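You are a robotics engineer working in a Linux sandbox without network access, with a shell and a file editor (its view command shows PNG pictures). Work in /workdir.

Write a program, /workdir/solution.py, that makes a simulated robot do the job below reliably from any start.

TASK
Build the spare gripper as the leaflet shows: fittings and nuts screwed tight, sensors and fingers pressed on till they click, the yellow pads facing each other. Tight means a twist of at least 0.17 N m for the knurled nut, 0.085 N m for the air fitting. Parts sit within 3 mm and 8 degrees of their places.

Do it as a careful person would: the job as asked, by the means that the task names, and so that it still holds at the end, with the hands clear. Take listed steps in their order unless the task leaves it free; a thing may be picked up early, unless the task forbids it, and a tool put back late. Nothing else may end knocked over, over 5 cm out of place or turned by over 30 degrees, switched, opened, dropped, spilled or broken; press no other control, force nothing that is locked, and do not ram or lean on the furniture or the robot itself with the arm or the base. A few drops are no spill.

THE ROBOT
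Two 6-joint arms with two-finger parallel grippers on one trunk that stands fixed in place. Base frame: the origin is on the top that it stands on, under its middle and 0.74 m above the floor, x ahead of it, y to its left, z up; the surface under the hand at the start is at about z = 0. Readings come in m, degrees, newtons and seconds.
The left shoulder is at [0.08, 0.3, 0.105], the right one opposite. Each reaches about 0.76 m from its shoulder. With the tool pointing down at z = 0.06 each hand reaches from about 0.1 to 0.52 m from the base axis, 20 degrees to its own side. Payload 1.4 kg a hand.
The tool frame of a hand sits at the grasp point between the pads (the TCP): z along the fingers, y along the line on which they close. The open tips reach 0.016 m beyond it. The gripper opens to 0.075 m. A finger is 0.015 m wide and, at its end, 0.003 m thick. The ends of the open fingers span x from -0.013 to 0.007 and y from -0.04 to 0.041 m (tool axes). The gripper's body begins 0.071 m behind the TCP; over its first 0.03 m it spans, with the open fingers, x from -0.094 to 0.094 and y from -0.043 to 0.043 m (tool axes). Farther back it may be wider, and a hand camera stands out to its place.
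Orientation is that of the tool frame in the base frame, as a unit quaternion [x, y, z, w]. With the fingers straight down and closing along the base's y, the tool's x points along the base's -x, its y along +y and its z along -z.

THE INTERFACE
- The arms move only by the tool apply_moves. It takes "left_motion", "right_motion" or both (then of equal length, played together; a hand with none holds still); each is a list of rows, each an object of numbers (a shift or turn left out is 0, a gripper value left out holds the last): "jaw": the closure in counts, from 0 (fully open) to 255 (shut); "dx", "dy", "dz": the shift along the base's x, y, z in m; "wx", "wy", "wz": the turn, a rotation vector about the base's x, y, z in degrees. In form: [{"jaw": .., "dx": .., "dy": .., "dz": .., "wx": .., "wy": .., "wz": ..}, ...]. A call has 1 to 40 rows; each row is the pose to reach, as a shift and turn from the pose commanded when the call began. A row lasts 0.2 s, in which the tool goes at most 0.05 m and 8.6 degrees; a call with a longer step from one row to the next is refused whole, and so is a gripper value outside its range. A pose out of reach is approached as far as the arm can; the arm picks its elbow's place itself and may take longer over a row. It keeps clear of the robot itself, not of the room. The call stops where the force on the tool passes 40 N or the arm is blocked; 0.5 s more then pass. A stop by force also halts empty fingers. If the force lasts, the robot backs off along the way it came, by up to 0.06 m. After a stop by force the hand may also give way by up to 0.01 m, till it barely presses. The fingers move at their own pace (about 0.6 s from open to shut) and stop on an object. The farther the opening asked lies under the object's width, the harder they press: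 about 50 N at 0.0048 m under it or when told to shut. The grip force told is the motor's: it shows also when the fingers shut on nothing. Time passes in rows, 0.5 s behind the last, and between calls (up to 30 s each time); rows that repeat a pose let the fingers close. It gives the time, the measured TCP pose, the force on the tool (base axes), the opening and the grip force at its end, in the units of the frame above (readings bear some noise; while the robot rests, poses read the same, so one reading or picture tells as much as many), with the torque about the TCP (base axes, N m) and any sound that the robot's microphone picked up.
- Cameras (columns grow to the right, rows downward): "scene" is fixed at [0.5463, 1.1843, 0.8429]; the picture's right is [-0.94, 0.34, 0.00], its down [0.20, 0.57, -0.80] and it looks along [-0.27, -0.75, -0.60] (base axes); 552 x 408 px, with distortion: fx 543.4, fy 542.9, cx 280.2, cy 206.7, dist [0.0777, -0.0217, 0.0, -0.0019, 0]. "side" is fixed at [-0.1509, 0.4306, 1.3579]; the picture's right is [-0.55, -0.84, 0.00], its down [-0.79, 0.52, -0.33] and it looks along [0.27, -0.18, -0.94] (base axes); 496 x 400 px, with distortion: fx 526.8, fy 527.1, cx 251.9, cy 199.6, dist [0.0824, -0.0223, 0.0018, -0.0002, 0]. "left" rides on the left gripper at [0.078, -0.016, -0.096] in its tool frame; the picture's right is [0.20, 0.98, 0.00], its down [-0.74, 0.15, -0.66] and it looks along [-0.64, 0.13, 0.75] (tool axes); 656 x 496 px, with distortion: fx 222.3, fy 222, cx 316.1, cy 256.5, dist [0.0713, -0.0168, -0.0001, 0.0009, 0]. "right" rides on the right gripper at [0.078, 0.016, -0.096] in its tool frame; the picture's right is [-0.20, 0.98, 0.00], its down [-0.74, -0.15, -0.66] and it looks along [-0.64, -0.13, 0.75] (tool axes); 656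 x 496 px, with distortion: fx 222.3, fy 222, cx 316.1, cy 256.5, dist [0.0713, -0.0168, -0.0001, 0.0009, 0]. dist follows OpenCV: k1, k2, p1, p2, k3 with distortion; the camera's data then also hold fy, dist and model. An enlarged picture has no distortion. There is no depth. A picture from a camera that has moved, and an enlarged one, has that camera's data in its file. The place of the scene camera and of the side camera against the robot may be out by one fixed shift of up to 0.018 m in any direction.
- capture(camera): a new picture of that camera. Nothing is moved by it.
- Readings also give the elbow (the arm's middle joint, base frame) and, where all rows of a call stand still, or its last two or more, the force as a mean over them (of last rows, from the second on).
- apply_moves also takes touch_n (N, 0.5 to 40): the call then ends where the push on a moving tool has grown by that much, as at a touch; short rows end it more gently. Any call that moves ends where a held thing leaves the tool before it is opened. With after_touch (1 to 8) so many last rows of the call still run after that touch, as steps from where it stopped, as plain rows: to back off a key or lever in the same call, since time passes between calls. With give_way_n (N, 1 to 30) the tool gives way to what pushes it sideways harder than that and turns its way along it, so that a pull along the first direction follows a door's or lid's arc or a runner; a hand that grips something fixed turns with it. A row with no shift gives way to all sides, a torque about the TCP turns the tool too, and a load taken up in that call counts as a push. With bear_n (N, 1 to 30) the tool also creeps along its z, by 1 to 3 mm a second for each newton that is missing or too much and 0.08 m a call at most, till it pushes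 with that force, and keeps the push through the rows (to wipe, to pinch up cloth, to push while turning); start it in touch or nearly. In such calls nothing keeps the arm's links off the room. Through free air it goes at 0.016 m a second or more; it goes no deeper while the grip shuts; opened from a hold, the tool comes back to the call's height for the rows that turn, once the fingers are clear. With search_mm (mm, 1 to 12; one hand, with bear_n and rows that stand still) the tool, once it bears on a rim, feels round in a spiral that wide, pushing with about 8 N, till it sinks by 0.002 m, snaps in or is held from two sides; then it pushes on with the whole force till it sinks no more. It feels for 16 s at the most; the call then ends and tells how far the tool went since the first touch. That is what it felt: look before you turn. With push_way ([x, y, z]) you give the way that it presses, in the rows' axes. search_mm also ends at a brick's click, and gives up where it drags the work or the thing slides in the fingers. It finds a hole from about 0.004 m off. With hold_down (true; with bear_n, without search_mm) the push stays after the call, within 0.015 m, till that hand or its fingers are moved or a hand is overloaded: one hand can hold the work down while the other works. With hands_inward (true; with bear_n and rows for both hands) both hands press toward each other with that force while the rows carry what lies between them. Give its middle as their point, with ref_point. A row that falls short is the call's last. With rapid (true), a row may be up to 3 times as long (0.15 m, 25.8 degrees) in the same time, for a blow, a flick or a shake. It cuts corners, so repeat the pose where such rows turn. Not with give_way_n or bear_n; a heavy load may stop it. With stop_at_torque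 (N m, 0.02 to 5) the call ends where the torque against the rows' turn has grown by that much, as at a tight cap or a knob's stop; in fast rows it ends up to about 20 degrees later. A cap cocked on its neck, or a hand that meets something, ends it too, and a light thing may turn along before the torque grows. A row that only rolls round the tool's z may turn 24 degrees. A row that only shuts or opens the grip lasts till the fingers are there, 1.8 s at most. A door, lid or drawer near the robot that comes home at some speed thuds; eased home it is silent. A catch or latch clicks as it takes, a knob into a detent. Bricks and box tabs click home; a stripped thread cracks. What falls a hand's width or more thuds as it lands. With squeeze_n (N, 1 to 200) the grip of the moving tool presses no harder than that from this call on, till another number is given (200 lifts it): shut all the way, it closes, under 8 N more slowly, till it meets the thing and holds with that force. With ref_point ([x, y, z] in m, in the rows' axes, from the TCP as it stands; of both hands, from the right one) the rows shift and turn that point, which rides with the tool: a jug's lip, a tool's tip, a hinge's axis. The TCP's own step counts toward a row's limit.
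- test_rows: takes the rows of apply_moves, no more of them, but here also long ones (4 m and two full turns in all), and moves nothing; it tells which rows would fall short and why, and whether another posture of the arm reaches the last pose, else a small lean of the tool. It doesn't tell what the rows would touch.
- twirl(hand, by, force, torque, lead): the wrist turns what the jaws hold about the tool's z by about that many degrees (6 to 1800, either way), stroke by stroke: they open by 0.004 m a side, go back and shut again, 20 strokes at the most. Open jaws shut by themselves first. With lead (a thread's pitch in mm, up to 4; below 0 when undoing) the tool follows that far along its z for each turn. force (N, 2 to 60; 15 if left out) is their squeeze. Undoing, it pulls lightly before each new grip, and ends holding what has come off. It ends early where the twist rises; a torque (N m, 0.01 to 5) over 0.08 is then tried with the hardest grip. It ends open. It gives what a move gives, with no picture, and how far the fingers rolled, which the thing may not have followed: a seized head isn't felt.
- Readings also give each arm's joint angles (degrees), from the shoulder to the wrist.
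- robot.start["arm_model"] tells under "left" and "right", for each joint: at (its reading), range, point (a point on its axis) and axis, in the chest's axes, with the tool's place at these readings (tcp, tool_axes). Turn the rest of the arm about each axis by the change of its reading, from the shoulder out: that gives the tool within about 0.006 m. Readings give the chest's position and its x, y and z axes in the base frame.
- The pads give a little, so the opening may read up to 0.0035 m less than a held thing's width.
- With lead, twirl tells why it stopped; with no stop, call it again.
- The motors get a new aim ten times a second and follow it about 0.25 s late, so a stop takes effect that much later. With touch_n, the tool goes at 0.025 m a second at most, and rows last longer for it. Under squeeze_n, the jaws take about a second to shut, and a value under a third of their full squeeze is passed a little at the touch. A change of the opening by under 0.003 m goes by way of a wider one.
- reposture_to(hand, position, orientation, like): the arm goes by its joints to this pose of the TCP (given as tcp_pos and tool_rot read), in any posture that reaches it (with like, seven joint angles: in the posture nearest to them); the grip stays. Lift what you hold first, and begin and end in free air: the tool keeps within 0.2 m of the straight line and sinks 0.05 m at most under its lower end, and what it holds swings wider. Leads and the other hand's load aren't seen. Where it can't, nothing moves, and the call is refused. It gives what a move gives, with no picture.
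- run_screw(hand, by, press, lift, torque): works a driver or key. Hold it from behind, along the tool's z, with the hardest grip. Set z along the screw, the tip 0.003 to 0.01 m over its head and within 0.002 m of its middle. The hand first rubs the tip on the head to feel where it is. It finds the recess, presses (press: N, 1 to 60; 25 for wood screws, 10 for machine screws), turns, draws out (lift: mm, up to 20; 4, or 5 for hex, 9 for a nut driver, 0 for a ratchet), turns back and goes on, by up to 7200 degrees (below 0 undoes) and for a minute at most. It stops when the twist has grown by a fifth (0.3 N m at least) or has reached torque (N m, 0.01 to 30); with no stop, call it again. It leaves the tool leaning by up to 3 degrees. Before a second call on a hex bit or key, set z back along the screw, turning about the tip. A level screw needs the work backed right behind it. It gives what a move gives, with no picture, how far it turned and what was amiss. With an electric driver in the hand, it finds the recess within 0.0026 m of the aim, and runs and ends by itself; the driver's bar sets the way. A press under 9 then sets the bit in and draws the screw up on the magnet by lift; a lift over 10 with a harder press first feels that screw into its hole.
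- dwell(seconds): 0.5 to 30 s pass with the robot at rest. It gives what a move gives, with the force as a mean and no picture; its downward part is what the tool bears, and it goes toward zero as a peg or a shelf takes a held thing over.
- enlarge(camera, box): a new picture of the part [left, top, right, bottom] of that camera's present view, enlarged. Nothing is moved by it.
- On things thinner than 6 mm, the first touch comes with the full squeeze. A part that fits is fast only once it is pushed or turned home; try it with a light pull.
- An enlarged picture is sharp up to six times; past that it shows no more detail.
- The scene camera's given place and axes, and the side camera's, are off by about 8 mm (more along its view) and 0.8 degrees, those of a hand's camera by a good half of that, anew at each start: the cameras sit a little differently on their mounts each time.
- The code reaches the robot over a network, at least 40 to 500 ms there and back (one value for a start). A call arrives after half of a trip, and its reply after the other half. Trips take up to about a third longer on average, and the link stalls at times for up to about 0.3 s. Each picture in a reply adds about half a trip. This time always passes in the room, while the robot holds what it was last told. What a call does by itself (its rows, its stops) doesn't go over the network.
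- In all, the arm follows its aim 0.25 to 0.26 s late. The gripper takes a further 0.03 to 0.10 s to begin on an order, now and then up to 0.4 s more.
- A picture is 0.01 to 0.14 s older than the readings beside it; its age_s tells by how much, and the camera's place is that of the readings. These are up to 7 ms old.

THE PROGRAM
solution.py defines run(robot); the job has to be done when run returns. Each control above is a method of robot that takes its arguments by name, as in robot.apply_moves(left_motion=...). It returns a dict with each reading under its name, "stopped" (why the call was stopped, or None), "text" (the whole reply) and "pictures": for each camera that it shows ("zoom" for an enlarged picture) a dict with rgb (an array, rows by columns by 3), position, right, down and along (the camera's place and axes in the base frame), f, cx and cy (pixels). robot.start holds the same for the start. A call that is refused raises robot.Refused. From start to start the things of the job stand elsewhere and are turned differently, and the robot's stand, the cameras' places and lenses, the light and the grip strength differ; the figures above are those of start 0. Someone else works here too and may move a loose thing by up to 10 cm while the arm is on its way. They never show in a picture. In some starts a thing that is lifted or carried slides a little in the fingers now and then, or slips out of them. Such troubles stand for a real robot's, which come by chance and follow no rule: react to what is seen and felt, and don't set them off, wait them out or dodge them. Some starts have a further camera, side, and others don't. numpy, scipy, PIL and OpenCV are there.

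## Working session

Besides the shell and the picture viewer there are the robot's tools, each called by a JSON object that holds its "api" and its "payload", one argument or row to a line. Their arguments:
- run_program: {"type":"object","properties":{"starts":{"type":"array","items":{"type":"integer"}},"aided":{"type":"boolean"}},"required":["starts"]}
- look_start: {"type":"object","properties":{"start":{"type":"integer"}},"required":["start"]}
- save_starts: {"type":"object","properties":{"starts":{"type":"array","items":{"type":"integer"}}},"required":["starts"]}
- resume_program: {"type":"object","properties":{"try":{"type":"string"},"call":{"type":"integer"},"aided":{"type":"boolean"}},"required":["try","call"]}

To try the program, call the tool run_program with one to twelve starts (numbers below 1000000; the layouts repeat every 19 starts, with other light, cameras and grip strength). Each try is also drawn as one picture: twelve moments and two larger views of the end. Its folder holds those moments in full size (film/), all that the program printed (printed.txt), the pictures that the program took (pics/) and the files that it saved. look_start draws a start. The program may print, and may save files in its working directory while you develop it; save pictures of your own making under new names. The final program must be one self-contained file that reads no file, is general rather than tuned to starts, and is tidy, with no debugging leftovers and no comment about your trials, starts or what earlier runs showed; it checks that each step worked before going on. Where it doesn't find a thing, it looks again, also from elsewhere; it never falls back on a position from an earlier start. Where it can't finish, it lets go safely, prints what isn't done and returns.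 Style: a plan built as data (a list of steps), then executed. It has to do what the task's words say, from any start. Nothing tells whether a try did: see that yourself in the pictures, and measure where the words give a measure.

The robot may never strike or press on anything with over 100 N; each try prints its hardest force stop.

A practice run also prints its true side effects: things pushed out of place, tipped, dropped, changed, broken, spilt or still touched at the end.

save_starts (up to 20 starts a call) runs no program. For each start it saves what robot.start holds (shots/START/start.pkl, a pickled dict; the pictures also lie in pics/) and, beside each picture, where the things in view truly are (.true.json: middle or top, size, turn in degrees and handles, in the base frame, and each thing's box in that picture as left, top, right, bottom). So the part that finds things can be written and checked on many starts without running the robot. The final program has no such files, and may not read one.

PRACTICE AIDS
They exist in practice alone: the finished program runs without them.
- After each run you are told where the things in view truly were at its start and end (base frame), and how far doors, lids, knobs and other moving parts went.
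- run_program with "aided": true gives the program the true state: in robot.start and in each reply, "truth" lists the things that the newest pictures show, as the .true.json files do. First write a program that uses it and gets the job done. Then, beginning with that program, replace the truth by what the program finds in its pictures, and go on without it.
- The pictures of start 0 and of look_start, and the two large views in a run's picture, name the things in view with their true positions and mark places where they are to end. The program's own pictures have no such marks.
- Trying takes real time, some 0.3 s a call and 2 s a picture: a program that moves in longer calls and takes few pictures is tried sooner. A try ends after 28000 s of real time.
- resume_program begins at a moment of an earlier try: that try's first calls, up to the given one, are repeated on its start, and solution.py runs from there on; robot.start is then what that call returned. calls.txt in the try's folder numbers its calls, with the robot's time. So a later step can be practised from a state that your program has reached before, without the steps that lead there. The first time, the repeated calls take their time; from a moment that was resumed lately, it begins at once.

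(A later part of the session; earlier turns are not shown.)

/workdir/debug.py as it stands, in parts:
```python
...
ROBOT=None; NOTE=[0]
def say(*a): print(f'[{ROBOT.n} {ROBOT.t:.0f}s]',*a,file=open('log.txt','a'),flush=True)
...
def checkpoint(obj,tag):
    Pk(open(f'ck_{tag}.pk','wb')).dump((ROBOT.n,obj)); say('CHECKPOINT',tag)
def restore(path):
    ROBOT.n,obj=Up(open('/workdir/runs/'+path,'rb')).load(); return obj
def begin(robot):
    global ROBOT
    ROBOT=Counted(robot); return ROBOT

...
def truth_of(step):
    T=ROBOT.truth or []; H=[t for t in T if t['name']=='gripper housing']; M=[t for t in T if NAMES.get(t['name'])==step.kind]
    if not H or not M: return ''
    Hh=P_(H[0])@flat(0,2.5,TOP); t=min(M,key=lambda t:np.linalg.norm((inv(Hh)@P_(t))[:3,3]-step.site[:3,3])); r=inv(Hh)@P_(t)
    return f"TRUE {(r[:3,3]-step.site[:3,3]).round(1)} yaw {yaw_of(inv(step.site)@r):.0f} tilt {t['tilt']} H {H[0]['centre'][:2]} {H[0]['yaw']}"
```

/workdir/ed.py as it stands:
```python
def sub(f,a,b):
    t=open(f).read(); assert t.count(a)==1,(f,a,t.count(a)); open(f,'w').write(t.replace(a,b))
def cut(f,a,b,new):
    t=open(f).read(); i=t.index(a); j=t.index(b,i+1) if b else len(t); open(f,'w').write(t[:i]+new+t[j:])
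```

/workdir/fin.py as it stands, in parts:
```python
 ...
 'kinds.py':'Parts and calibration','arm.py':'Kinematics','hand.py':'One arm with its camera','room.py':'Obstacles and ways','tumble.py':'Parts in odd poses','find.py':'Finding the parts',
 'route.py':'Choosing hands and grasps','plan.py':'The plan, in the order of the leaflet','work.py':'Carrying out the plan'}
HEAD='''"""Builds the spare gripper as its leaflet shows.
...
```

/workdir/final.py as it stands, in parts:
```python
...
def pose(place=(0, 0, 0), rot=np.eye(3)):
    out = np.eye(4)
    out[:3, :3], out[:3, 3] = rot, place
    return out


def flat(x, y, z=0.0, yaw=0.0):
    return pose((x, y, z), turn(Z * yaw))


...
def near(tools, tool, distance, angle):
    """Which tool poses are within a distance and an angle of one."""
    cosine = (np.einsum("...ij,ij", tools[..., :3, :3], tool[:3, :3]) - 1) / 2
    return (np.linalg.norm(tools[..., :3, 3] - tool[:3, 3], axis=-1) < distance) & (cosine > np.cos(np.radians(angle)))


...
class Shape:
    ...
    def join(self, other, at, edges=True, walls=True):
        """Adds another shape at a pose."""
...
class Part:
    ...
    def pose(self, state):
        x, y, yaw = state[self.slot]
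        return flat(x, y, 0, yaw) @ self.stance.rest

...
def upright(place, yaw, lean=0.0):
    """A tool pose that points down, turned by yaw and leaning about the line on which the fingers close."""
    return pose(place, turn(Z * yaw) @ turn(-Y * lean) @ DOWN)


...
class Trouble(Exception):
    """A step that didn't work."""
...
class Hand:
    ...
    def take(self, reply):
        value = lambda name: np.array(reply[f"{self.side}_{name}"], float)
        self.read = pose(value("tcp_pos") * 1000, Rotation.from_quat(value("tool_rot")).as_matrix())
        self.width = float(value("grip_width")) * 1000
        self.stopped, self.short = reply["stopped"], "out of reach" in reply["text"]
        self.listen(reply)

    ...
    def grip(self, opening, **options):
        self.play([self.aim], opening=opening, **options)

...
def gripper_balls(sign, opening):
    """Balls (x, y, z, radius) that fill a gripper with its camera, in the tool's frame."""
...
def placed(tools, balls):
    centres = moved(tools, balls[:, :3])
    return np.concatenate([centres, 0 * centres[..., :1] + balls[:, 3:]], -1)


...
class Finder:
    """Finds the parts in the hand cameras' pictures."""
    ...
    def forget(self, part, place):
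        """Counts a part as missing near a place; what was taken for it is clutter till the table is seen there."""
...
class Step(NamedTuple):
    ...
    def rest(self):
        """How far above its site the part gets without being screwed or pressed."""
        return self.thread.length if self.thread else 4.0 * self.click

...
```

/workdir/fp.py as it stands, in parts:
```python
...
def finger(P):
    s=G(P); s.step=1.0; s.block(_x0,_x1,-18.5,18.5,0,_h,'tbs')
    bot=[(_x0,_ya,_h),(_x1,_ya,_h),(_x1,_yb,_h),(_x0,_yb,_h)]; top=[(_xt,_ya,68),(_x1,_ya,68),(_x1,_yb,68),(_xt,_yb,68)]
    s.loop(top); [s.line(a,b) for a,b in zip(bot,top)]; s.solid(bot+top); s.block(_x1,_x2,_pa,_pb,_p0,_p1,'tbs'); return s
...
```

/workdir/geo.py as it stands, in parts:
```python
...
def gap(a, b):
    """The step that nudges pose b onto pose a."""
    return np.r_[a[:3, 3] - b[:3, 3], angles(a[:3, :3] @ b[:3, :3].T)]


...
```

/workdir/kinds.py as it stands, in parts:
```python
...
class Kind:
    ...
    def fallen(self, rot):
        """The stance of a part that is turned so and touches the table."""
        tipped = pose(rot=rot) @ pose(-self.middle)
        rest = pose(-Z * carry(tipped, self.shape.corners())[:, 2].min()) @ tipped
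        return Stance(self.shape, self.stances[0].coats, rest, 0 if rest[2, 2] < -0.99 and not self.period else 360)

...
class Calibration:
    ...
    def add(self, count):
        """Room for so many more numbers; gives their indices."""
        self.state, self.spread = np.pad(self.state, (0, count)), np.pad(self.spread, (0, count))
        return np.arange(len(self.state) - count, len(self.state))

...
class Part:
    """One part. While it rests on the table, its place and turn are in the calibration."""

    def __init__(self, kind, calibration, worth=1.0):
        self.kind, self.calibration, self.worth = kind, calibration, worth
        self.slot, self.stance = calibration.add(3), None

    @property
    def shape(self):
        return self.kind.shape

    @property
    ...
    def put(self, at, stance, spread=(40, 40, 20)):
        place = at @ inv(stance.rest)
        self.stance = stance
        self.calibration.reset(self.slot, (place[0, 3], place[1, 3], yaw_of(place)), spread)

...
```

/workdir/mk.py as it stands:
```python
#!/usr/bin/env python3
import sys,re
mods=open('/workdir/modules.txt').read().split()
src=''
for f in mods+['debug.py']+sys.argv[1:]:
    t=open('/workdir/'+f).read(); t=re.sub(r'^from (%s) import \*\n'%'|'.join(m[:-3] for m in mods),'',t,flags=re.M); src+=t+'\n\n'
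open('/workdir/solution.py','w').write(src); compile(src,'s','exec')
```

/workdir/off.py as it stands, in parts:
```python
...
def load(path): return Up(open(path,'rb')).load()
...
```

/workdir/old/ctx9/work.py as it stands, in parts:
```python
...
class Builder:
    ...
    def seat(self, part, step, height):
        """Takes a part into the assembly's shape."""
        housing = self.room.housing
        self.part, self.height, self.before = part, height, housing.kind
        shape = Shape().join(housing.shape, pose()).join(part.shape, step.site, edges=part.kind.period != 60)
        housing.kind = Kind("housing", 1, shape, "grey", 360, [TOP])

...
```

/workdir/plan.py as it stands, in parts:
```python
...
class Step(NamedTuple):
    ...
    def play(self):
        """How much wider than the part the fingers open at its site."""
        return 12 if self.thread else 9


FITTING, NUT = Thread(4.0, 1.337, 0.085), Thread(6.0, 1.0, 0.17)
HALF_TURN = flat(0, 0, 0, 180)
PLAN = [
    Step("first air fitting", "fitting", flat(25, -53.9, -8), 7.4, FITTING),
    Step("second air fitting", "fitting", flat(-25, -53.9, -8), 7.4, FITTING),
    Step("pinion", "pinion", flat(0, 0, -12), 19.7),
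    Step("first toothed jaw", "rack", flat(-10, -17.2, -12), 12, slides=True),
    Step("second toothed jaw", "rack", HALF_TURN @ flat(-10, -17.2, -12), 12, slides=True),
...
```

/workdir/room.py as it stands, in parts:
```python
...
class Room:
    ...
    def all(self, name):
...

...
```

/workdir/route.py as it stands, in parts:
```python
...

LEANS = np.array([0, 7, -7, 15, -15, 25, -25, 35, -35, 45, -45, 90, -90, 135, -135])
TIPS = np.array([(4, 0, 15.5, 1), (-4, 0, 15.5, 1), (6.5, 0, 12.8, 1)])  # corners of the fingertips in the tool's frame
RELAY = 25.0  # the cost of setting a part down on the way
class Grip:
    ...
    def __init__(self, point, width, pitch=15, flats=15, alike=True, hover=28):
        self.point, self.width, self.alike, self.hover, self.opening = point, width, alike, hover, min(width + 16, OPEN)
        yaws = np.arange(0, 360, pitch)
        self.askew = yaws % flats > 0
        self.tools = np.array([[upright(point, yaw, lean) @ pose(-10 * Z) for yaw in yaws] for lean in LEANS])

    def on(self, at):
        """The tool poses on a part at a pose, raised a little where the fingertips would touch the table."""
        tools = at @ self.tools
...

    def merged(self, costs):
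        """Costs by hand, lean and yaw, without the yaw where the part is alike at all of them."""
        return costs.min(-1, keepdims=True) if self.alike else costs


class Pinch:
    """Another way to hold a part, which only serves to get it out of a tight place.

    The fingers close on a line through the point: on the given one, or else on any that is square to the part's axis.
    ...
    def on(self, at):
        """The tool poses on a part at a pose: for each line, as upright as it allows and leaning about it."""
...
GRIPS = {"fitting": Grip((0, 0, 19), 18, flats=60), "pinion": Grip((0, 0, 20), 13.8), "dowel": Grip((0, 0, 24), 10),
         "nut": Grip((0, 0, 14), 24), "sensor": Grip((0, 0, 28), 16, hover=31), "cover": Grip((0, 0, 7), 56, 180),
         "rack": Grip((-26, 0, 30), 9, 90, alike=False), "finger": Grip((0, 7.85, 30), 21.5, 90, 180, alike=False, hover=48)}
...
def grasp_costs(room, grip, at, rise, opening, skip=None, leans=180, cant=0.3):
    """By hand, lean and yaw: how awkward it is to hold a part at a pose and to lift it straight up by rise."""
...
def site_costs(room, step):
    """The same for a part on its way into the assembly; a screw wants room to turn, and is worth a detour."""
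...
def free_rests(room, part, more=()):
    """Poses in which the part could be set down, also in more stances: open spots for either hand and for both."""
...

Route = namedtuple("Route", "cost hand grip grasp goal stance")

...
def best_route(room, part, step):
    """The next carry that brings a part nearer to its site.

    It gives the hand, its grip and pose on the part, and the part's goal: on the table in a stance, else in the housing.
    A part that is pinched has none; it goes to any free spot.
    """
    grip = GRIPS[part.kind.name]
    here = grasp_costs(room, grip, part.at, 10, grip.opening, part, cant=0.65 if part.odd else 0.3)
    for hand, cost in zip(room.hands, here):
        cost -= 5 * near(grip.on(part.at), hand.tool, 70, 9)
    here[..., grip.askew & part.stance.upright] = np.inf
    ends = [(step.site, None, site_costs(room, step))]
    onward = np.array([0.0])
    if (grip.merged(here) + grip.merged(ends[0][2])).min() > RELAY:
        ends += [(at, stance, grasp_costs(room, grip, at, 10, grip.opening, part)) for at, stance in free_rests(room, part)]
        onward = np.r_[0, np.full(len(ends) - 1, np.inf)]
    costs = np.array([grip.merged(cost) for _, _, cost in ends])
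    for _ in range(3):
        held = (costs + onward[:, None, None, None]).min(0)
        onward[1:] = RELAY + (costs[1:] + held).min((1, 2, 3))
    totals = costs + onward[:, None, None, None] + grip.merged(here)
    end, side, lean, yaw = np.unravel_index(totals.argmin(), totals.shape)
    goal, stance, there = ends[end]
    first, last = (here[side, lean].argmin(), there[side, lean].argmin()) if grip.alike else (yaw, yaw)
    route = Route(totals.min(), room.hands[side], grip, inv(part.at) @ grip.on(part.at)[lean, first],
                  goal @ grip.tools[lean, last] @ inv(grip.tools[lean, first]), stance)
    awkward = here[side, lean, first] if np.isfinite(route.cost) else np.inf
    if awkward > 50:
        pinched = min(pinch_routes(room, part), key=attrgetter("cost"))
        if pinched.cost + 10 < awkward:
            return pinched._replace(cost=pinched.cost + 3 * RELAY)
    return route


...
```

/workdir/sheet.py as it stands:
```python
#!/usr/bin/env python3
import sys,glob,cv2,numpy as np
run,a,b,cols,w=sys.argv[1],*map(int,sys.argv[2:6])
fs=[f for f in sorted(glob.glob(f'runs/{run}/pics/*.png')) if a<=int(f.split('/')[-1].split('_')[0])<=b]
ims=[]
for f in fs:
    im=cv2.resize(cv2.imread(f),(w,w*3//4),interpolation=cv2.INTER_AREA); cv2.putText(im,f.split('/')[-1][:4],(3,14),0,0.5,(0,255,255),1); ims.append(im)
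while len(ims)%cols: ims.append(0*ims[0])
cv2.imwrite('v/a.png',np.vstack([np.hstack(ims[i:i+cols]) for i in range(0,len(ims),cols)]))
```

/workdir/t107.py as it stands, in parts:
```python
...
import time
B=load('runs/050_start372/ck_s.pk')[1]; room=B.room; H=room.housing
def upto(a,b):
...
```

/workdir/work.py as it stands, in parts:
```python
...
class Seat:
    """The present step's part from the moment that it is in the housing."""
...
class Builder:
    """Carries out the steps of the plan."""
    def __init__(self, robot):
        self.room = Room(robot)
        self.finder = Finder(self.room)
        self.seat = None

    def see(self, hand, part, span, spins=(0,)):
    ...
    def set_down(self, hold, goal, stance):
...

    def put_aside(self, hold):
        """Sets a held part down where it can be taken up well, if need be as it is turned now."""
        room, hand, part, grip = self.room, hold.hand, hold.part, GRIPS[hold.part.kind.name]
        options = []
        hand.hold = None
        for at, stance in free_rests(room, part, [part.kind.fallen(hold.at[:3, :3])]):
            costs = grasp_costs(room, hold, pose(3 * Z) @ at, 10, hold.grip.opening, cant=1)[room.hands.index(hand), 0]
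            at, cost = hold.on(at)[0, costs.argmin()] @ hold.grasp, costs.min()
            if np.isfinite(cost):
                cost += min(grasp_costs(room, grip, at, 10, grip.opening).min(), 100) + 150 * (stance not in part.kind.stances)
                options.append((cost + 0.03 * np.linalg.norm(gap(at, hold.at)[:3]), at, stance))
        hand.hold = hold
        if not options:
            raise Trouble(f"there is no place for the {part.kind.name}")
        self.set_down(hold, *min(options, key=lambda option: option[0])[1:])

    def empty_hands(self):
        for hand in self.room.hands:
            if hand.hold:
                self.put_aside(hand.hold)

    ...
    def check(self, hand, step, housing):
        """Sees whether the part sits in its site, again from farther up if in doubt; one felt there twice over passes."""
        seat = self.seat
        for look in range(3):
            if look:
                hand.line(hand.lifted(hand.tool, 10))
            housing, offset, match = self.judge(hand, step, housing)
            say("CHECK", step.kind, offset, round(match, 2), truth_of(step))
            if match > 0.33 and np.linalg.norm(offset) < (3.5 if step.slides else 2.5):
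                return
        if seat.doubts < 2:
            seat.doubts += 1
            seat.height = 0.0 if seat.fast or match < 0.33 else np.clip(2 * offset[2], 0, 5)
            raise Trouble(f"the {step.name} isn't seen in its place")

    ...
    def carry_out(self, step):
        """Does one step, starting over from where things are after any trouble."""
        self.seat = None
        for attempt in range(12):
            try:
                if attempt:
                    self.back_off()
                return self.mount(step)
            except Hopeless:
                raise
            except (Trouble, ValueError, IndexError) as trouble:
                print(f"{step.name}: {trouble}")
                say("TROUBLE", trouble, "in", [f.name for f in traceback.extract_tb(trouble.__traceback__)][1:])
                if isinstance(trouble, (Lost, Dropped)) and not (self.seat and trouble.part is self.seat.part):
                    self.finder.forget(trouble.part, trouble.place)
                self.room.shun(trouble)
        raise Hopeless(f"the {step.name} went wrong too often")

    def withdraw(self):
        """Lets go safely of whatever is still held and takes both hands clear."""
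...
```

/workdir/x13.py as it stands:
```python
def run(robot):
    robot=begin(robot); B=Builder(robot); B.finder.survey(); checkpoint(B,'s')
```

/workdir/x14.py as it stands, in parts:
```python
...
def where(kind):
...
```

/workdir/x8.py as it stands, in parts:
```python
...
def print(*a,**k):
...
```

View /workdir/v/a.png

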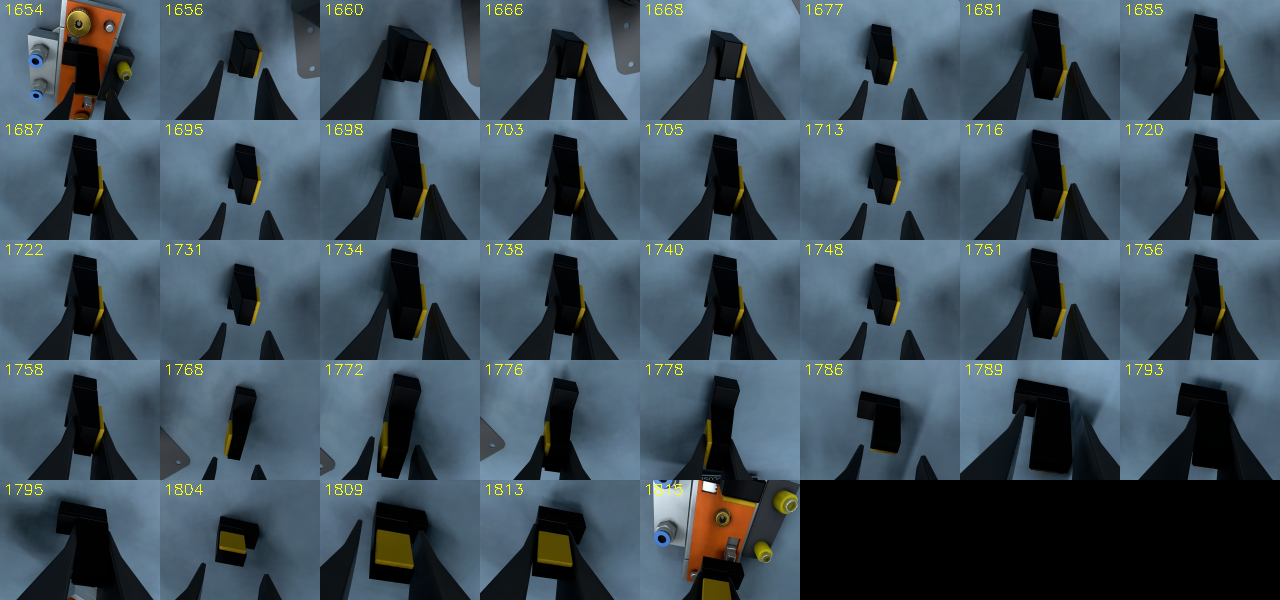

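```bash
cd /workdir && export OMP_NUM_THREADS=1 && sed -n 1,27p kinds.py && sed -n 44,52p kinds.py && cat > t108.py <<'E'
from off import *
B=load('runs/050_start372/ck_s.pk')[1]; room=B.room; H=room.housing
print(LEANS)
for name in ('nut','pinion','fitting','dowel','sensor','finger','rack'):
    part=room.all(name)[0]; grip=GRIPS[name]; keep=part.at,part.stance
    st=part.kind.stances[-1]; part.put(flat(252,-225,0,0)@st.rest,st)
    for i,s in enumerate(part.kind.stances):
        c=[grasp_costs(room,grip,at,10,grip.opening,part).min((0,2)) for at,x in free_rests(room,part) if x is s]
        print(name,i,'tilt',np.degrees(np.arccos(s.rest[2,2].clip(-1,1))).round(),len(c),np.min(c,0).round())
    part.put(*keep)
E
python t108.py
```

```text
from sight import *


class Kind:
    """A kind of part: its looks, how many there are and how it may rest.

    period is the turn after which it looks the same (0: round); bases are the heights of its frame when upright;
    falls are the turns by which it can tip over.
    """

    def __init__(self, name, count, shape, coats, period, bases=(0.0,), falls=()):
        self.name, self.count, self.shape, self.period = name, count, shape, period
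        self.middle = (shape.corners().min(0) + shape.corners().max(0)) / 2
        self.reach = np.linalg.norm(shape.corners() - self.middle, axis=1).max()
        self.stances = [Stance(shape, coats.split(), pose(Z * base), period if period > 60 else 0) for base in bases]
        self.stances += [self.fallen(turn(fall)) for fall in falls]

    def fallen(self, rot):
        """The stance of a part that is turned so and touches the table."""
        tipped = pose(rot=rot) @ pose(-self.middle)
        rest = pose(-Z * carry(tipped, self.shape.corners())[:, 2].min()) @ tipped
        return Stance(self.shape, self.stances[0].coats, rest, 0 if rest[2, 2] < -0.99 and not self.period else 360)

    def odd_stance(self, at):
        """The stance of a part that has come to rest at a pose on other things or against them."""
        return Stance(self.shape, self.stances[0].coats, pose(-at[:3, 3] * (1, 1, 0)) @ at, 0)

    Kind("nut", 2, nut_shape(), "brass", 0, falls=[90 * Y, 180 * Y]),
    Kind("pinion", 1, pinion_shape(), "brass", 0, falls=[90 * Y, 180 * Y]),
    Kind("finger", 2, finger_shape(), "black yellow", 360, falls=[90 * Y, -90 * Y, -90 * X]),
    Kind("rack", 2, rack_shape(), "steel", 360, falls=[90 * X, -90 * X]),
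    Kind("dowel", 2, dowel_shape(), "steel", 0, falls=[90 * Y]))}
REST = Kind("cover rest", 1, rest_shape(), "grey", 180)


class Calibration:
[   0    7   -7   15  -15   25  -25   35  -35   45  -45   90  -90  135 -135]
nut 0 tilt 0.0 4 [ 0.  2.  2.  4.  4.  6.  6.  9.  9. 11. 12. inf inf inf inf]
nut 1 tilt 90.0 32 [inf inf inf inf inf inf inf inf inf inf 12.  0.  0. 11. inf]
nut 2 tilt 180.0 4 [inf inf inf inf inf inf inf inf inf inf inf inf inf inf 11.]
pinion 0 tilt 0.0 4 [ 0.  2.  2.  4.  4.  6.  6.  9.  9. 11. 12. inf inf inf inf]
pinion 1 tilt 90.0 32 [inf inf inf inf inf inf inf inf inf inf 12.  0.  0. 11. inf]
pinion 2 tilt 180.0 4 [inf inf inf inf inf inf inf inf inf inf inf inf inf inf 11.]
fitting 0 tilt 0.0 4 [ 0.  2.  2.  4.  4.  6.  6.  9.  9. 11. 12. inf inf inf inf]
fitting 1 tilt 90.0 32 [inf inf inf inf inf inf inf inf inf inf 11.  0.  0. 11. inf]
dowel 0 tilt 0.0 4 [ 0.  2.  2.  4.  4.  6.  6.  9.  9. 11. 12. inf inf inf inf]
dowel 1 tilt 90.0 32 [inf inf inf inf inf inf inf inf inf inf 12.  0.  0. 12. inf]
sensor 0 tilt 0.0 4 [ 0.  2.  2.  4.  4.  6.  6.  9.  9. 11. 12. inf inf inf inf]
sensor 1 tilt 90.0 32 [inf inf inf inf inf inf inf inf inf inf 12.  0.  0. 12. inf]
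finger 0 tilt 0.0 32 [ 0.  2.  2.  4.  4.  6.  7.  9.  9. 11. 12. inf inf inf inf]
finger 1 tilt 90.0 32 [inf inf inf inf inf inf inf inf inf inf 11.  0.  0. 12. inf]
finger 2 tilt 90.0 32 [inf inf inf inf inf inf inf inf inf inf 12.  0.  0. 11. inf]
finger 3 tilt 90.0 32 [inf inf inf inf inf inf inf inf inf inf 12.  0.  0. 12. inf]
rack 0 tilt 0.0 32 [ 0.  2.  2.  4.  4.  6.  6.  9.  9. 11. 11. inf inf inf inf]
rack 1 tilt 90.0 32 [inf inf inf inf inf inf inf inf inf inf 12.  0.  0. 11. inf]
rack 2 tilt 90.0 32 [inf inf inf inf inf inf inf inf inf inf 11.  0.  0. 12. inf]
```

```bash
cd /workdir && export OMP_NUM_THREADS=1 && cat > t109.py <<'E'
from off import *
B=load('runs/050_start372/ck_s.pk')[1]; room=B.room; R=room.hands[1]
for name in ('nut','pinion'):
    part=room.all(name)[0]; grip=GRIPS[name]
    for lean in (-135,-130,-125,-120,135,145,150):
        out=[]
        for s in part.kind.stances[1:]:
            at=flat(300,-225,0,0)@s.rest
            tools=at@np.array([upright(grip.point,yaw,lean)@pose(-10*Z) for yaw in range(0,360,15)])
            tools[...,2,3]+=(1.5-(tools[...,2,:]@TIPS.T).min(-1)).clip(0,5)
            t=tools[tools[:,2,2].argmin()]
            balls=placed(t[None],gripper_balls(-1,40))[0]
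            h=balls[:,2]-balls[:,3]
            out.append(f'slant {np.degrees(np.arccos(-t[2,2])):.0f} height {h.min():.1f} body {h[:12].min():.1f} ball {gripper_balls(-1,40)[h.argmin()].round()}')
        print(name,lean,out)
E
python t109.py; cat x11.py x14.py cfg.py x12.py
```

```text
nut -135 ['slant 45 height -1.3 body 5.7 ball [-76. -32. -64.  12.]', 'slant 45 height 0.3 body 5.4 ball [  5. -22.  14.   2.]']
nut -130 ['slant 40 height 5.2 body 15.6 ball [ -3. -22.  14.   2.]', 'slant 50 height -7.3 body -7.3 ball [  88.   16. -108.   24.]']
nut -125 ['slant 35 height 5.2 body 25.3 ball [ -3. -22.  14.   2.]', 'slant 55 height -20.0 body -20.0 ball [  88.   16. -108.   24.]']
nut -120 ['slant 30 height 5.3 body 34.8 ball [ -3. -22.  14.   2.]', 'slant 60 height -32.7 body -32.7 ball [  88.   16. -108.   24.]']
nut 135 ['slant 45 height 4.2 body 9.3 ball [ 5. 22. 14.  2.]', 'slant 45 height -5.2 body 1.8 ball [-76.  32. -64.  12.]']
nut 145 ['slant 55 height -16.3 body -16.3 ball [  88.   16. -108.   24.]', 'slant 35 height 1.4 body 21.5 ball [-3. 22. 14.  2.]']
nut 150 ['slant 60 height -29.1 body -29.1 ball [  88.   16. -108.   24.]', 'slant 30 height 1.5 body 30.9 ball [-3. 22. 14.  2.]']
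pinion -135 ['slant 45 height -3.3 body 3.7 ball [-76. -32. -64.  12.]', 'slant 45 height 0.3 body 5.4 ball [  5. -22.  14.   2.]']
pinion -130 ['slant 40 height 3.2 body 13.6 ball [ -3. -22.  14.   2.]', 'slant 50 height -7.3 body -7.3 ball [  88.   16. -108.   24.]']
pinion -125 ['slant 35 height 3.2 body 23.3 ball [ -3. -22.  14.   2.]', 'slant 55 height -20.0 body -20.0 ball [  88.   16. -108.   24.]']
pinion -120 ['slant 30 height 3.3 body 32.8 ball [ -3. -22.  14.   2.]', 'slant 60 height -32.7 body -32.7 ball [  88.   16. -108.   24.]']
pinion 135 ['slant 45 height 2.2 body 7.3 ball [ 5. 22. 14.  2.]', 'slant 45 height -5.2 body 1.8 ball [-76.  32. -64.  12.]']
pinion 145 ['slant 55 height -18.3 body -18.3 ball [  88.   16. -108.   24.]', 'slant 35 height 1.4 body 21.5 ball [-3. 22. 14.  2.]']
pinion 150 ['slant 60 height -31.1 body -31.1 ball [  88.   16. -108.   24.]', 'slant 30 height 1.5 body 30.9 ball [-3. 22. 14.  2.]']
FAULT={'drop':None}
RNG=[None]
_swing=Hand.swing
def swing(self,stations,**options):
    if self.hold and FAULT['drop'] is not None:
        target,d=FAULT['drop']
        reads=[self.aim]
        for station in stations: reads+=self.chain.sweep(reads[-1],station)+[station]
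        apart=[np.linalg.norm((carry(self.true(r)@self.hold.grasp,self.hold.part.kind.middle)-target)[:2]) for r in reads]
        if min(apart)<95:
            FAULT['drop']=None
            k=max(1,next(i for i,a in enumerate(apart) if a<=max(d,min(apart)+3))); part=self.hold.part
            self.play(reads[1:k+1],**options)
            say('INJECT drop',part.kind.name,k,len(reads),self.hold.at[:3,3])
            self.play([reads[k]]*2,opening=self.width+8); self.shift(Z*25)
            ROBOT.capture(camera='scene'); say('INJECT now',[(np.round(np.multiply(t['centre'],1000)).tolist(),t['yaw'],t['tilt']) for t in ROBOT.truth if NAMES.get(t['name']) in (part.kind.name,'housing')])
            raise Dropped(part,self.tool[:3,3])
    return _swing(self,stations,**options)
Hand.swing=swing
_check=Builder.check
def check(self,hand,step,housing):
    if FAULT.get('doubt'):
        FAULT['doubt']=False; say('INJECT doubt'); self.seat.doubts+=1; self.seat.height=0.0
        raise Trouble('injected doubt')
    return _check(self,hand,step,housing)
Builder.check=check
def run(robot):
    robot=begin(robot); B=Builder(robot); B.finder.survey()
    r=RNG[0]=np.random.default_rng(int(abs(robot.start['left_tcp_pos'][0]*1e4+robot.start['right_tcp_pos'][2]*1e6)))
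    done,drops=[((),(0,2,3)),((2,3),(4,5,7)),((2,3,4,5,6),(7,)),((2,3,4,5,6),(7,8)),((3,4,7),(8,10,12))][r.integers(5)]
    say('MODE',done,drops)
    for i in done+drops:
        step=PLAN[i]; say('=====',step.name,f'cpu {time.process_time():.0f}'); checkpoint(B,str(i))
        FAULT['drop']=(B.room.housing.middle,r.uniform(20,95)) if i in drops else None
        FAULT['doubt']=r.random()<0.4
        try: B.carry_out(step)
        except Exception as e:
            say('FAILED',repr(e),[f'{f.name}:{f.lineno}' for f in traceback.extract_tb(e.__traceback__)]); B.finder.clues=[]; B.withdraw()
            if i in (3,4,7): break
    say('DONE',f'cpu {time.process_time():.0f}')
    robot.capture(camera='scene')
    say('VERDICT',' '.join(f"{s.kind[:3]}{truth_of(s).split(' H ')[0][4:].replace(' yaw ','y').replace(' tilt ','t').replace(' ',',')}" for s in [PLAN[i] for i in done+drops]))
_print=print
def print(*a,**k):
    if 'file' in k: _print(*a,**k)
_best=best_route; FORCE=[False]
def best_route(room,part,step):
    if FORCE[0]:
        r=min(pinch_routes(room,part),key=attrgetter('cost'))
        if np.isfinite(r.cost): return r
    return _best(room,part,step)
def where(kind):
    ROBOT.capture(camera='scene')
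    return [(np.round(np.multiply(t['centre'],1000)).tolist(),t['yaw'],t['tilt']) for t in ROBOT.truth if NAMES.get(t['name'])==kind]
def run(robot):
    robot=begin(robot); B=Builder(robot); B.finder.survey(); room=B.room
    r=np.random.default_rng(int(abs(robot.start['left_tcp_pos'][0]*1e4+robot.start['right_tcp_pos'][2]*1e6)))
    for i in r.permutation([0,2,3,5,7,8,10,12])[:4]:
        step=PLAN[i]; say('=====',step.name,f'cpu {time.process_time():.0f}')
        try:
            B.finder.require(step.kind); part=min(room.all(step.kind),key=lambda p:best_route(room,p,step).cost)
            if step.kind!='cover':
                hold,route=B.pick(part,step); hand=hold.hand
                at=min((a for a,s in free_rests(room,part)),key=lambda a:np.linalg.norm(a[:2,3]-(250,200*hand.sign)))
                tool=upright((at[0,3],at[1,3],55+step.entry*0+hold.grip.point[2]*0.6),0,40)
                room.travel(hand,tool); hand.grip(hand.width+15); hand.shift(Z*40); say('INJECT',where(step.kind))
                B.finder.forget(part,hand.tool[:3,3]); B.finder.require(step.kind); part=room.all(step.kind)[-1]
            FORCE[0]=True
            hold,route=B.pick(part,step); FORCE[0]=False
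            say('PINCHED',where(step.kind)); B.put_aside(hold); say('ASIDE',part.middle,(part.kind.stances+[part.stance]).index(part.stance),where(step.kind))
            hold,route=B.pick(part,step)
            B.set_down(hold,route.goal,route.stance) if route.stance else B.put_aside(hold)
            say('OK',part.middle,(part.kind.stances+[part.stance]).index(part.stance),where(step.kind))
        except Exception as e:
            FORCE[0]=False
            say('FAILED',repr(e),[f'{f.name}:{f.lineno}' for f in traceback.extract_tb(e.__traceback__)],where(step.kind)); B.finder.clues=[]; B.withdraw()
    say('DONE',f'cpu {time.process_time():.0f}')
CK,STEP,PLACE,HOUSING='042_start350/ck_s.pk',2,(175,0,80),None
def verdict(robot,steps):
    robot.capture(camera='scene')
    print('VERDICT',' '.join(f"{s.kind[:3]}{truth_of(s).split(' H ')[0][4:].replace(' yaw ','y').replace(' tilt ','t').replace(' ',',')}" for s in steps))
def run(robot):
    robot=begin(robot); B=restore(CK); room=B.room; ROBOT.n=0
    for h in room.hands: h.take(robot.start); h.aim=h.read; h.hold=None
    for s in PLAN[:STEP]:
        if room.all(s.kind): part=room.all(s.kind)[0]; room.parts.remove(part)
        else: part=Part(KINDS[s.kind],room.calibration); B.finder.missing.remove(part.kind)
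        Seat(part,s,room.housing,None)
    part=room.all(PLAN[STEP].kind)[0]; room.parts.remove(part); B.finder.forget(part,np.array(PLACE,float))
    if HOUSING: room.housing.put(flat(*HOUSING)@flat(0,2.5,TOP),room.housing.stance,(2,2,1))
    try: B.carry_out(PLAN[STEP])
    except Exception as e: say('FAILED',repr(e),[f'{f.name}:{f.lineno}' for f in traceback.extract_tb(e.__traceback__)]); B.withdraw()
    verdict(robot,PLAN[:STEP+1])
```

```bash
cd /workdir && export OMP_NUM_THREADS=1 && python - <<'E'
from ed import *
sub('route.py',"45, -45, 90, -90, 135, -135])","45, -45, 90, -90, -134])")
sub('route.py',"""        self.tools = np.array([[upright(point, yaw, lean) @ pose(-10 * Z) for yaw in yaws] for lean in LEANS])
""","""        self.tools = np.array([[upright(point, yaw, lean) @ pose(-(14 if lean < -90 else 10) * Z) for yaw in yaws]
                               for lean in LEANS])
""")
sub('route.py','''        return costs.min(-1, keepdims=True) if self.alike else costs
''','''        return costs.min(-1, keepdims=True) if self.alike else costs

    def taking(self, costs, stance):
        """The costs of holding a part as those of taking it up: one that stands is only taken where it has the width."""
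        return np.where(self.askew & stance.upright, np.inf, costs)
''')
sub('route.py','''Route = namedtuple(''','''def stations(room, part, step, rests):
    """The site and the rests, each as pose, stance and costs of holding the part there, and the cost of the way on from each."""
    grip = GRIPS[part.kind.name]
    ends = [(step.site, None, site_costs(room, step))]
    ends += [(at, stance, grasp_costs(room, grip, at, 10, grip.opening, part)) for at, stance in rests]
    onward = np.r_[0, np.full(len(rests), np.inf)]
    for _ in range(3):
        held = np.min([grip.merged(costs) + more for (_, _, costs), more in zip(ends, onward)], 0)
        onward[1:] = [RELAY + (grip.taking(costs, stance) + held).min() for _, stance, costs in ends[1:]]
    return ends, onward


Route = namedtuple(''')
cut('route.py',"    here = grasp_costs(room, grip, part.at, 10","    end, side, lean, yaw = np.unravel",'''    here = grip.taking(grasp_costs(room, grip, part.at, 10, grip.opening, part, cant=0.65 if part.odd else 0.3), part.stance)
    for hand, cost in zip(room.hands, here):
        cost -= 5 * near(grip.on(part.at), hand.tool, 70, 9)
    for rests in ([], free_rests(room, part)):
        ends, onward = stations(room, part, step, rests)
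        totals = np.array([grip.merged(here) + grip.merged(costs) + more for (_, _, costs), more in zip(ends, onward)])
        if totals.min() <= RELAY:
            break
''')
sub('route.py',"    if awkward > 50:\n","    if awkward > 50 + 100 * part.shifts and part.shifts < 3:\n")
sub('kinds.py',"""        self.slot, self.stance = calibration.add(3), None
""","""        self.slot, self.stance = calibration.add(3), None
        self.shifts = 0  # how often it was put aside
""")
cut('work.py',"    def put_aside(self, hold):","    def empty_hands(self):",'''    def put_aside(self, hold):
        """Sets a held part down where it can be taken on from best, if need be as it is turned now."""
        room, hand, part, options = self.room, hold.hand, hold.part, []
        hand.hold = None
        ends, onward = stations(room, part, self.step, free_rests(room, part, [part.kind.fallen(hold.at[:3, :3])]))
        for (at, stance, _), more in zip(ends[1:], onward[1:]):
            costs = grasp_costs(room, hold, pose(3 * Z) @ at, 10, hold.grip.opening, cant=1)[room.hands.index(hand), 0]
            at = hold.on(at)[0, costs.argmin()] @ hold.grasp
            cost = costs.min() + min(more, 250) + 150 * (stance not in part.kind.stances)
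            if np.isfinite(cost):
                options.append((cost + 0.03 * np.linalg.norm(gap(at, hold.at)[:3]), at, stance))
        hand.hold = hold
        if not options:
            raise Trouble(f"there is no place for the {part.kind.name}")
        self.set_down(hold, *min(options, key=lambda option: option[0])[1:])
        part.shifts += 1

''')
sub('work.py',"""        self.finder = Finder(self.room)
        self.seat = None
""","""        self.finder = Finder(self.room)
        self.step, self.seat = None, None
""")
sub('work.py',"""any trouble.\"\"\"
        self.seat = None
""","""any trouble.\"\"\"
        self.step, self.seat = step, None
""")
E
grep -n "def best_route" -A28 route.py; grep -n "def load" -A12 off.py; grep -n "def restore" -A12 debug.py; ls runs/049_start381/pics | grep png | sort -n | awk -F_ '$1>330 && $1<900 {printf $1" "}'
```

```text
169:def best_route(room, part, step):
170-    """The next carry that brings a part nearer to its site.
171-
172-    It gives the hand, its grip and pose on the part, and the part's goal: on the table in a stance, else in the housing.
173-    A part that is pinched has none; it goes to any free spot.
174-    """
175-    grip = GRIPS[part.kind.name]
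176-    here = grip.taking(grasp_costs(room, grip, part.at, 10, grip.opening, part, cant=0.65 if part.odd else 0.3), part.stance)
177-    for hand, cost in zip(room.hands, here):
178-        cost -= 5 * near(grip.on(part.at), hand.tool, 70, 9)
179-    for rests in ([], free_rests(room, part)):
180-        ends, onward = stations(room, part, step, rests)
181-        totals = np.array([grip.merged(here) + grip.merged(costs) + more for (_, _, costs), more in zip(ends, onward)])
182-        if totals.min() <= RELAY:
183-            break
184-    end, side, lean, yaw = np.unravel_index(totals.argmin(), totals.shape)
185-    goal, stance, there = ends[end]
186-    first, last = (here[side, lean].argmin(), there[side, lean].argmin()) if grip.alike else (yaw, yaw)
187-    route = Route(totals.min(), room.hands[side], grip, inv(part.at) @ grip.on(part.at)[lean, first],
188-                  goal @ grip.tools[lean, last] @ inv(grip.tools[lean, first]), stance)
189-    awkward = here[side, lean, first] if np.isfinite(route.cost) else np.inf
190-    if awkward > 50 + 100 * part.shifts and part.shifts < 3:
191-        pinched = min(pinch_routes(room, part), key=attrgetter("cost"))
192-        if pinched.cost + 10 < awkward:
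193-            return pinched._replace(cost=pinched.cost + 3 * RELAY)
194-    return route
195-
196-
197-def pinch_routes(room, part):
15:def load(path): return Up(open(path,'rb')).load()
16-def unpack(r): return {**r,'pictures':{k:{**p,'rgb':cv2.imdecode(p['png'],1)} for k,p in r['pictures'].items()}}
17-class Replay:
18-    def __init__(s,i):
19-        d=pickle.load(open(sorted(glob.glob(f'/workdir/runs/*_start{i}/survey.pkl'))[-1],'rb')); s.start=unpack(d['start']); s.log=d['log']; s.i=0
20-    def __getattr__(s,name):
21-        def call(**kw):
22-            n,k,r=s.log[s.i]; s.i+=1; assert n==name,(n,name); return unpack(r)
23-        return call
24-def surveyed(i):
25-    R=Replay(i); B=Builder(R); views=[]
26-    for h in B.room.hands:
27-        for j in range(7):
49:def restore(path):
50-    ROBOT.n,obj=Up(open('/workdir/runs/'+path,'rb')).load(); return obj
51-def begin(robot):
52-    global ROBOT
53-    ROBOT=Counted(robot); return ROBOT
54-
55-import traceback
56-def P_(t): return flat(t['centre'][0]*1000,t['centre'][1]*1000,t['foot_top_z'][0]*1000,t['yaw'])
57-def true_gap(part):
58-    T=[t for tr in ROBOT.truths[-1:]+ROBOT.truths[:1] for t in tr if NAMES.get(t['name'])==part.kind.name]
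59-    if not T: return ''
60-    t=min(T,key=lambda t:np.linalg.norm(np.multiply(t['centre'],1000)-part.middle)); return f"true {(np.multiply(t['centre'],1000)-part.middle)[:2].round(1)} yaw {t['yaw']} tilt {t['tilt']}"
61-def truth_of(step):
343 346 349 356 358 364 377 383 387 395 406 413 419 432 444 456 469 479 482 484 493 496 501 503 512 515 519 521 525 536 539 543 546 551 553 559 564 576 579 583 588 590 594 600 608 618 621 624 629 631 637 649 660 669 680 689 702 706 717 725 732 740 746 752 765 776 780 790 792 798 809 819 832 842 854 859 868 876 887 897 
```

```bash
cd /workdir && export OMP_NUM_THREADS=1 && python - <<'E'
from ed import *
sub('kinds.py',"""        self.shifts = 0  # how often it was put aside
""","")
sub('kinds.py','''its place and turn are in the calibration."""
''','''its place and turn are in the calibration."""
    shifts = 0  # how often it has been put aside
''')
E
./mk.py x13.py; python t107.py; ./sheet.py 049_start381 579 1010 8 160
```

```text
[ 421. -302.    9.] yaw 0 stance 2 cost 97 right (array([ 250., -225.,   12.]), 1) [ -0. 262.  15. -46.   0.   0.]
    [[inf inf inf inf inf inf inf inf inf inf inf inf inf inf]
 [inf inf inf inf inf inf inf inf inf inf inf inf inf 12.]]
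[ 252. -225.    9.] yaw 0 stance 2 cost 98 right (array([ 250., -225.,   12.]), 1) [ -4. 143.  15. -24.  40.  55.]
    [[inf inf inf inf inf inf inf inf inf inf inf inf inf 12.]
 [inf inf inf inf inf inf inf inf inf inf inf inf inf 12.]]
[250. -45.   9.] yaw 0 stance 2 cost 97 right (array([ 250., -225.,   12.]), 1) [ 50. 220.  15. -46.   7.   7.]
    [[inf inf inf inf inf inf inf inf inf inf inf inf inf 12.]
 [inf inf inf inf inf inf inf inf inf inf inf inf inf 12.]]
[190. 235.   9.] yaw 0 stance 2 cost 99 right (array([ 250., -225.,   12.]), 1) [ 73. 455.  15. -45.  12.  12.]
    [[ inf  inf  inf  inf  inf  inf  inf  inf  inf  inf  inf  inf  inf 143.]
 [ inf  inf  inf  inf  inf  inf  inf  inf  inf  inf  inf  inf  inf  13.]]
[[[inf inf inf inf inf inf inf]
  [ 2.  3. 19.  5. inf  8. inf]]

 [[inf inf inf  6. inf  8. inf]
  [inf inf inf inf inf inf inf]]]
[148. 357.  34.] yaw 159 stance 0 cost 91 left pinch [ 52. 200.  64.  24.  -7.  16.]
    [[inf inf inf inf 90. inf  9. inf  9. inf 12. inf inf inf]
 [inf inf inf inf inf inf inf inf inf inf inf inf inf inf]]
```

View /workdir/v/a.png

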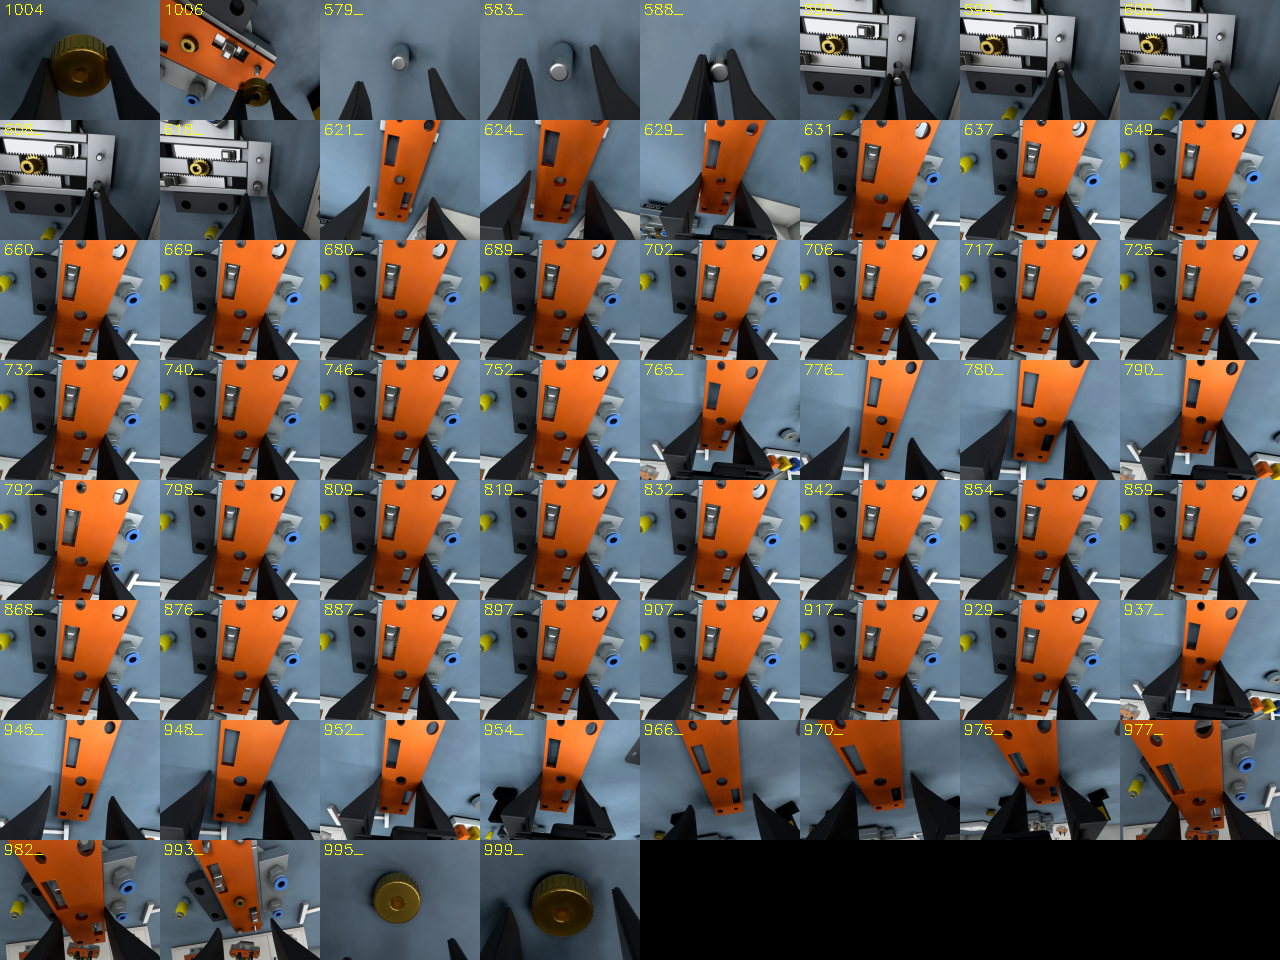

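```bash
cd /workdir && export OMP_NUM_THREADS=1 && python - <<'E'
from ed import *
sub('plan.py','''        return 12 if self.thread else 9
''','''        return 12 if self.thread else 9

    @property
    def leeway(self):
        """How far from its site the part may be seen; a toothed jaw is centred once more by way of its finger."""
        return (1.7 if self.click else 3.5, 3.5, 3.5) if self.slides else 2.5
''')
sub('work.py',"np.linalg.norm(offset) < (3.5 if step.slides else 2.5):","np.linalg.norm(offset / step.leeway) < 1:")
E
cat > pc.py <<'E'
import sys,glob
run=sys.argv[1]
fs=sorted(int(f.split('/')[-1].split('_')[0]) for f in glob.glob(f'runs/{run}/pics/*_zoom.png'))
cs=[l.split()[:2] for l in open(f'runs/{run}/calls.txt') if 'enlarge' in l]
print(len(fs),len(cs),[(f,c) for f,c in zip(fs,cs) if int(sys.argv[2])<=f<=int(sys.argv[3])])
E
python pc.py 049_start372 564 584; python pc.py 049_start381 608 631; sed -n 535,556p runs/049_start372/calls.txt | tr '\n' ';'
cat > x15.py <<'E'
def verdict(robot,steps):
    robot.capture(camera='scene')
    print('VERDICT',' '.join(f"{s.kind[:3]}{truth_of(s).split(' H ')[0][4:].replace(' yaw ','y').replace(' tilt ','t').replace(' ',',')}" for s in steps))
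FAULT={}
_check=Builder.check
def check(self,hand,step,housing):
    if FAULT.get('doubt'):
        FAULT['doubt']=False; say('INJECT doubt'); self.seat.doubts+=1; self.seat.height=0.0
        raise Trouble('injected doubt')
    return _check(self,hand,step,housing)
Builder.check=check
def run(robot):
    robot=begin(robot); B=restore('050_start372/ck_s.pk'); room=B.room; ROBOT.n=0
    for h in room.hands: h.take(robot.start); h.aim=h.read; h.hold=None
    for s in PLAN[:9]:
        part=room.all(s.kind)[0]; room.parts.remove(part); Seat(part,s,room.housing,None)
    part=room.all('nut')[0]; room.parts.remove(part); B.finder.forget(part,np.array((440,-300,50.)))
    for i in range(9,14):
        FAULT['doubt']=i>11; say('=====',PLAN[i].name); checkpoint(B,str(i))
        try: B.carry_out(PLAN[i])
        except Exception as e: say('FAILED',repr(e),[f'{f.name}:{f.lineno}' for f in traceback.extract_tb(e.__traceback__)]); B.withdraw()
    verdict(robot,PLAN)
E
./mk.py x15.py
```

```text
426 426 [(564, ['520', '625.2']), (567, ['523', '631.6']), (570, ['526', '633.9']), (574, ['530', '636.8']), (579, ['535', '645.5']), (582, ['537', '651.8']), (584, ['539', '653.6'])]
293 293 [(608, ['561', '707.2']), (618, ['570', '717.0']), (621, ['573', '724.5']), (624, ['576', '727.0']), (629, ['581', '731.6']), (631, ['583', '736.2'])]
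535 645.5 s enlarge;536 651.7 s apply_moves;537 651.8 s enlarge;538 653.6 s apply_moves;539 653.6 s enlarge;540 657.3 s apply_moves;541 662.6 s apply_moves;542 662.6 s enlarge;543 669.1 s apply_moves;544 671.5 s apply_moves;545 671.5 s enlarge;546 674.4 s apply_moves;547 674.4 s enlarge;548 676.2 s apply_moves;549 676.3 s enlarge;550 678.1 s apply_moves;551 678.2 s enlarge;552 680.4 s apply_moves;553 680.4 s enlarge;554 683.5 s apply_moves;555 686.6 s apply_moves;556 686.7 s enlarge;
```

{"api": "resume_program", "payload": {
  "try": "049_start372",
  "call": 535,
  "aided": true
}}

```text
start 372: the program ran to its end; ended at 2440 s after 1833 calls; force stops 0; side effects: none; picture: runs/051_start372/film.png
truly, at the start (base frame, m): gripper housing middle [0.314, 0.106, 0.03], turned -81.0 degrees; pinion middle [0.494, 0.174, 0.013], turned -143.0 degrees; gripper cover middle [0.452, 0.291, 0.016], turned -84.0 degrees; toothed jaw middle [0.315, 0.308, 0.018], turned 94.0 degrees; dowel pin middle [0.497, -0.028, 0.014], turned 45.0 degrees; toothed jaw middle [0.444, 0.437, 0.018], turned 78.0 degrees; dowel pin middle [0.207, 0.037, 0.014], turned 12.0 degrees; gripper finger middle [0.2, 0.481, 0.034], turned -65.0 degrees; knurled nut middle [0.259, -0.02, 0.009], turned 114.0 degrees; air fitting middle [0.46, 0.08, 0.018], turned -64.0 degrees; jaw sensor middle [0.363, -0.045, 0.024], turned 138.0 degrees; gripper finger middle [0.148, 0.358, 0.034], turned 158.0 degrees; knurled nut middle [0.445, -0.302, 0.009], turned -168.0 degrees; air fitting middle [0.17, -0.08, 0.018], turned -86.0 degrees; jaw sensor middle [0.119, -0.185, 0.024], turned -43.0 degrees; cover rest middle [0.452, 0.291, 0.006], turned -84.0 degrees
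truly, at the end (base frame, m): 
second knurled nut: the second knurled nut doesn't go in
second knurled nut: the second knurled nut doesn't go in
second knurled nut: the second knurled nut doesn't go in
second knurled nut: the second knurled nut doesn't go in
second knurled nut: the second knurled nut doesn't go in
second knurled nut: the second knurled nut doesn't go in
second knurled nut: the second knurled nut doesn't go in
second knurled nut: the second knurled nut doesn't go in
second knurled nut: the second knurled nut doesn't go in
second knurled nut: the second knurled nut doesn't go in
second knurled nut: the right hand doesn't get to its place
second knurled nut: the nut isn't where it was
second sensor: the second sensor didn't click
first finger: injected doubt
second finger: injected doubt
VERDICT fit,[0.1,0.4,0.,]y114t0 fit,[0.7,0.3,0.,]y-7t0 pin,[0.4,0.5,0.,]y-38t0 rac,[-1.1,,0.1,,0.,]y1t0 rac,[-1.1,,0.3,,0.,]y1t0 dow,[0.4,0.4,0.,]y105t0 dow,[,0.3,-0.4,,0.,]y136t0 cov,[-0.6,,0.6,,0.,]y1t0 nut,[-0.1,,0.7,,0.,]y-165t0 nut,[142.3,,28.9,,,0.,]y-165t0 sen,[132.5,-26.3,-20.,]y-140t0 sen,[182.5,-26.3,-20.,]y-140t0 fin,[-236.4,-123.1,,-48.,]y-120t0 fin,[-306.6,-138.9,,-48.,]y60t0
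```

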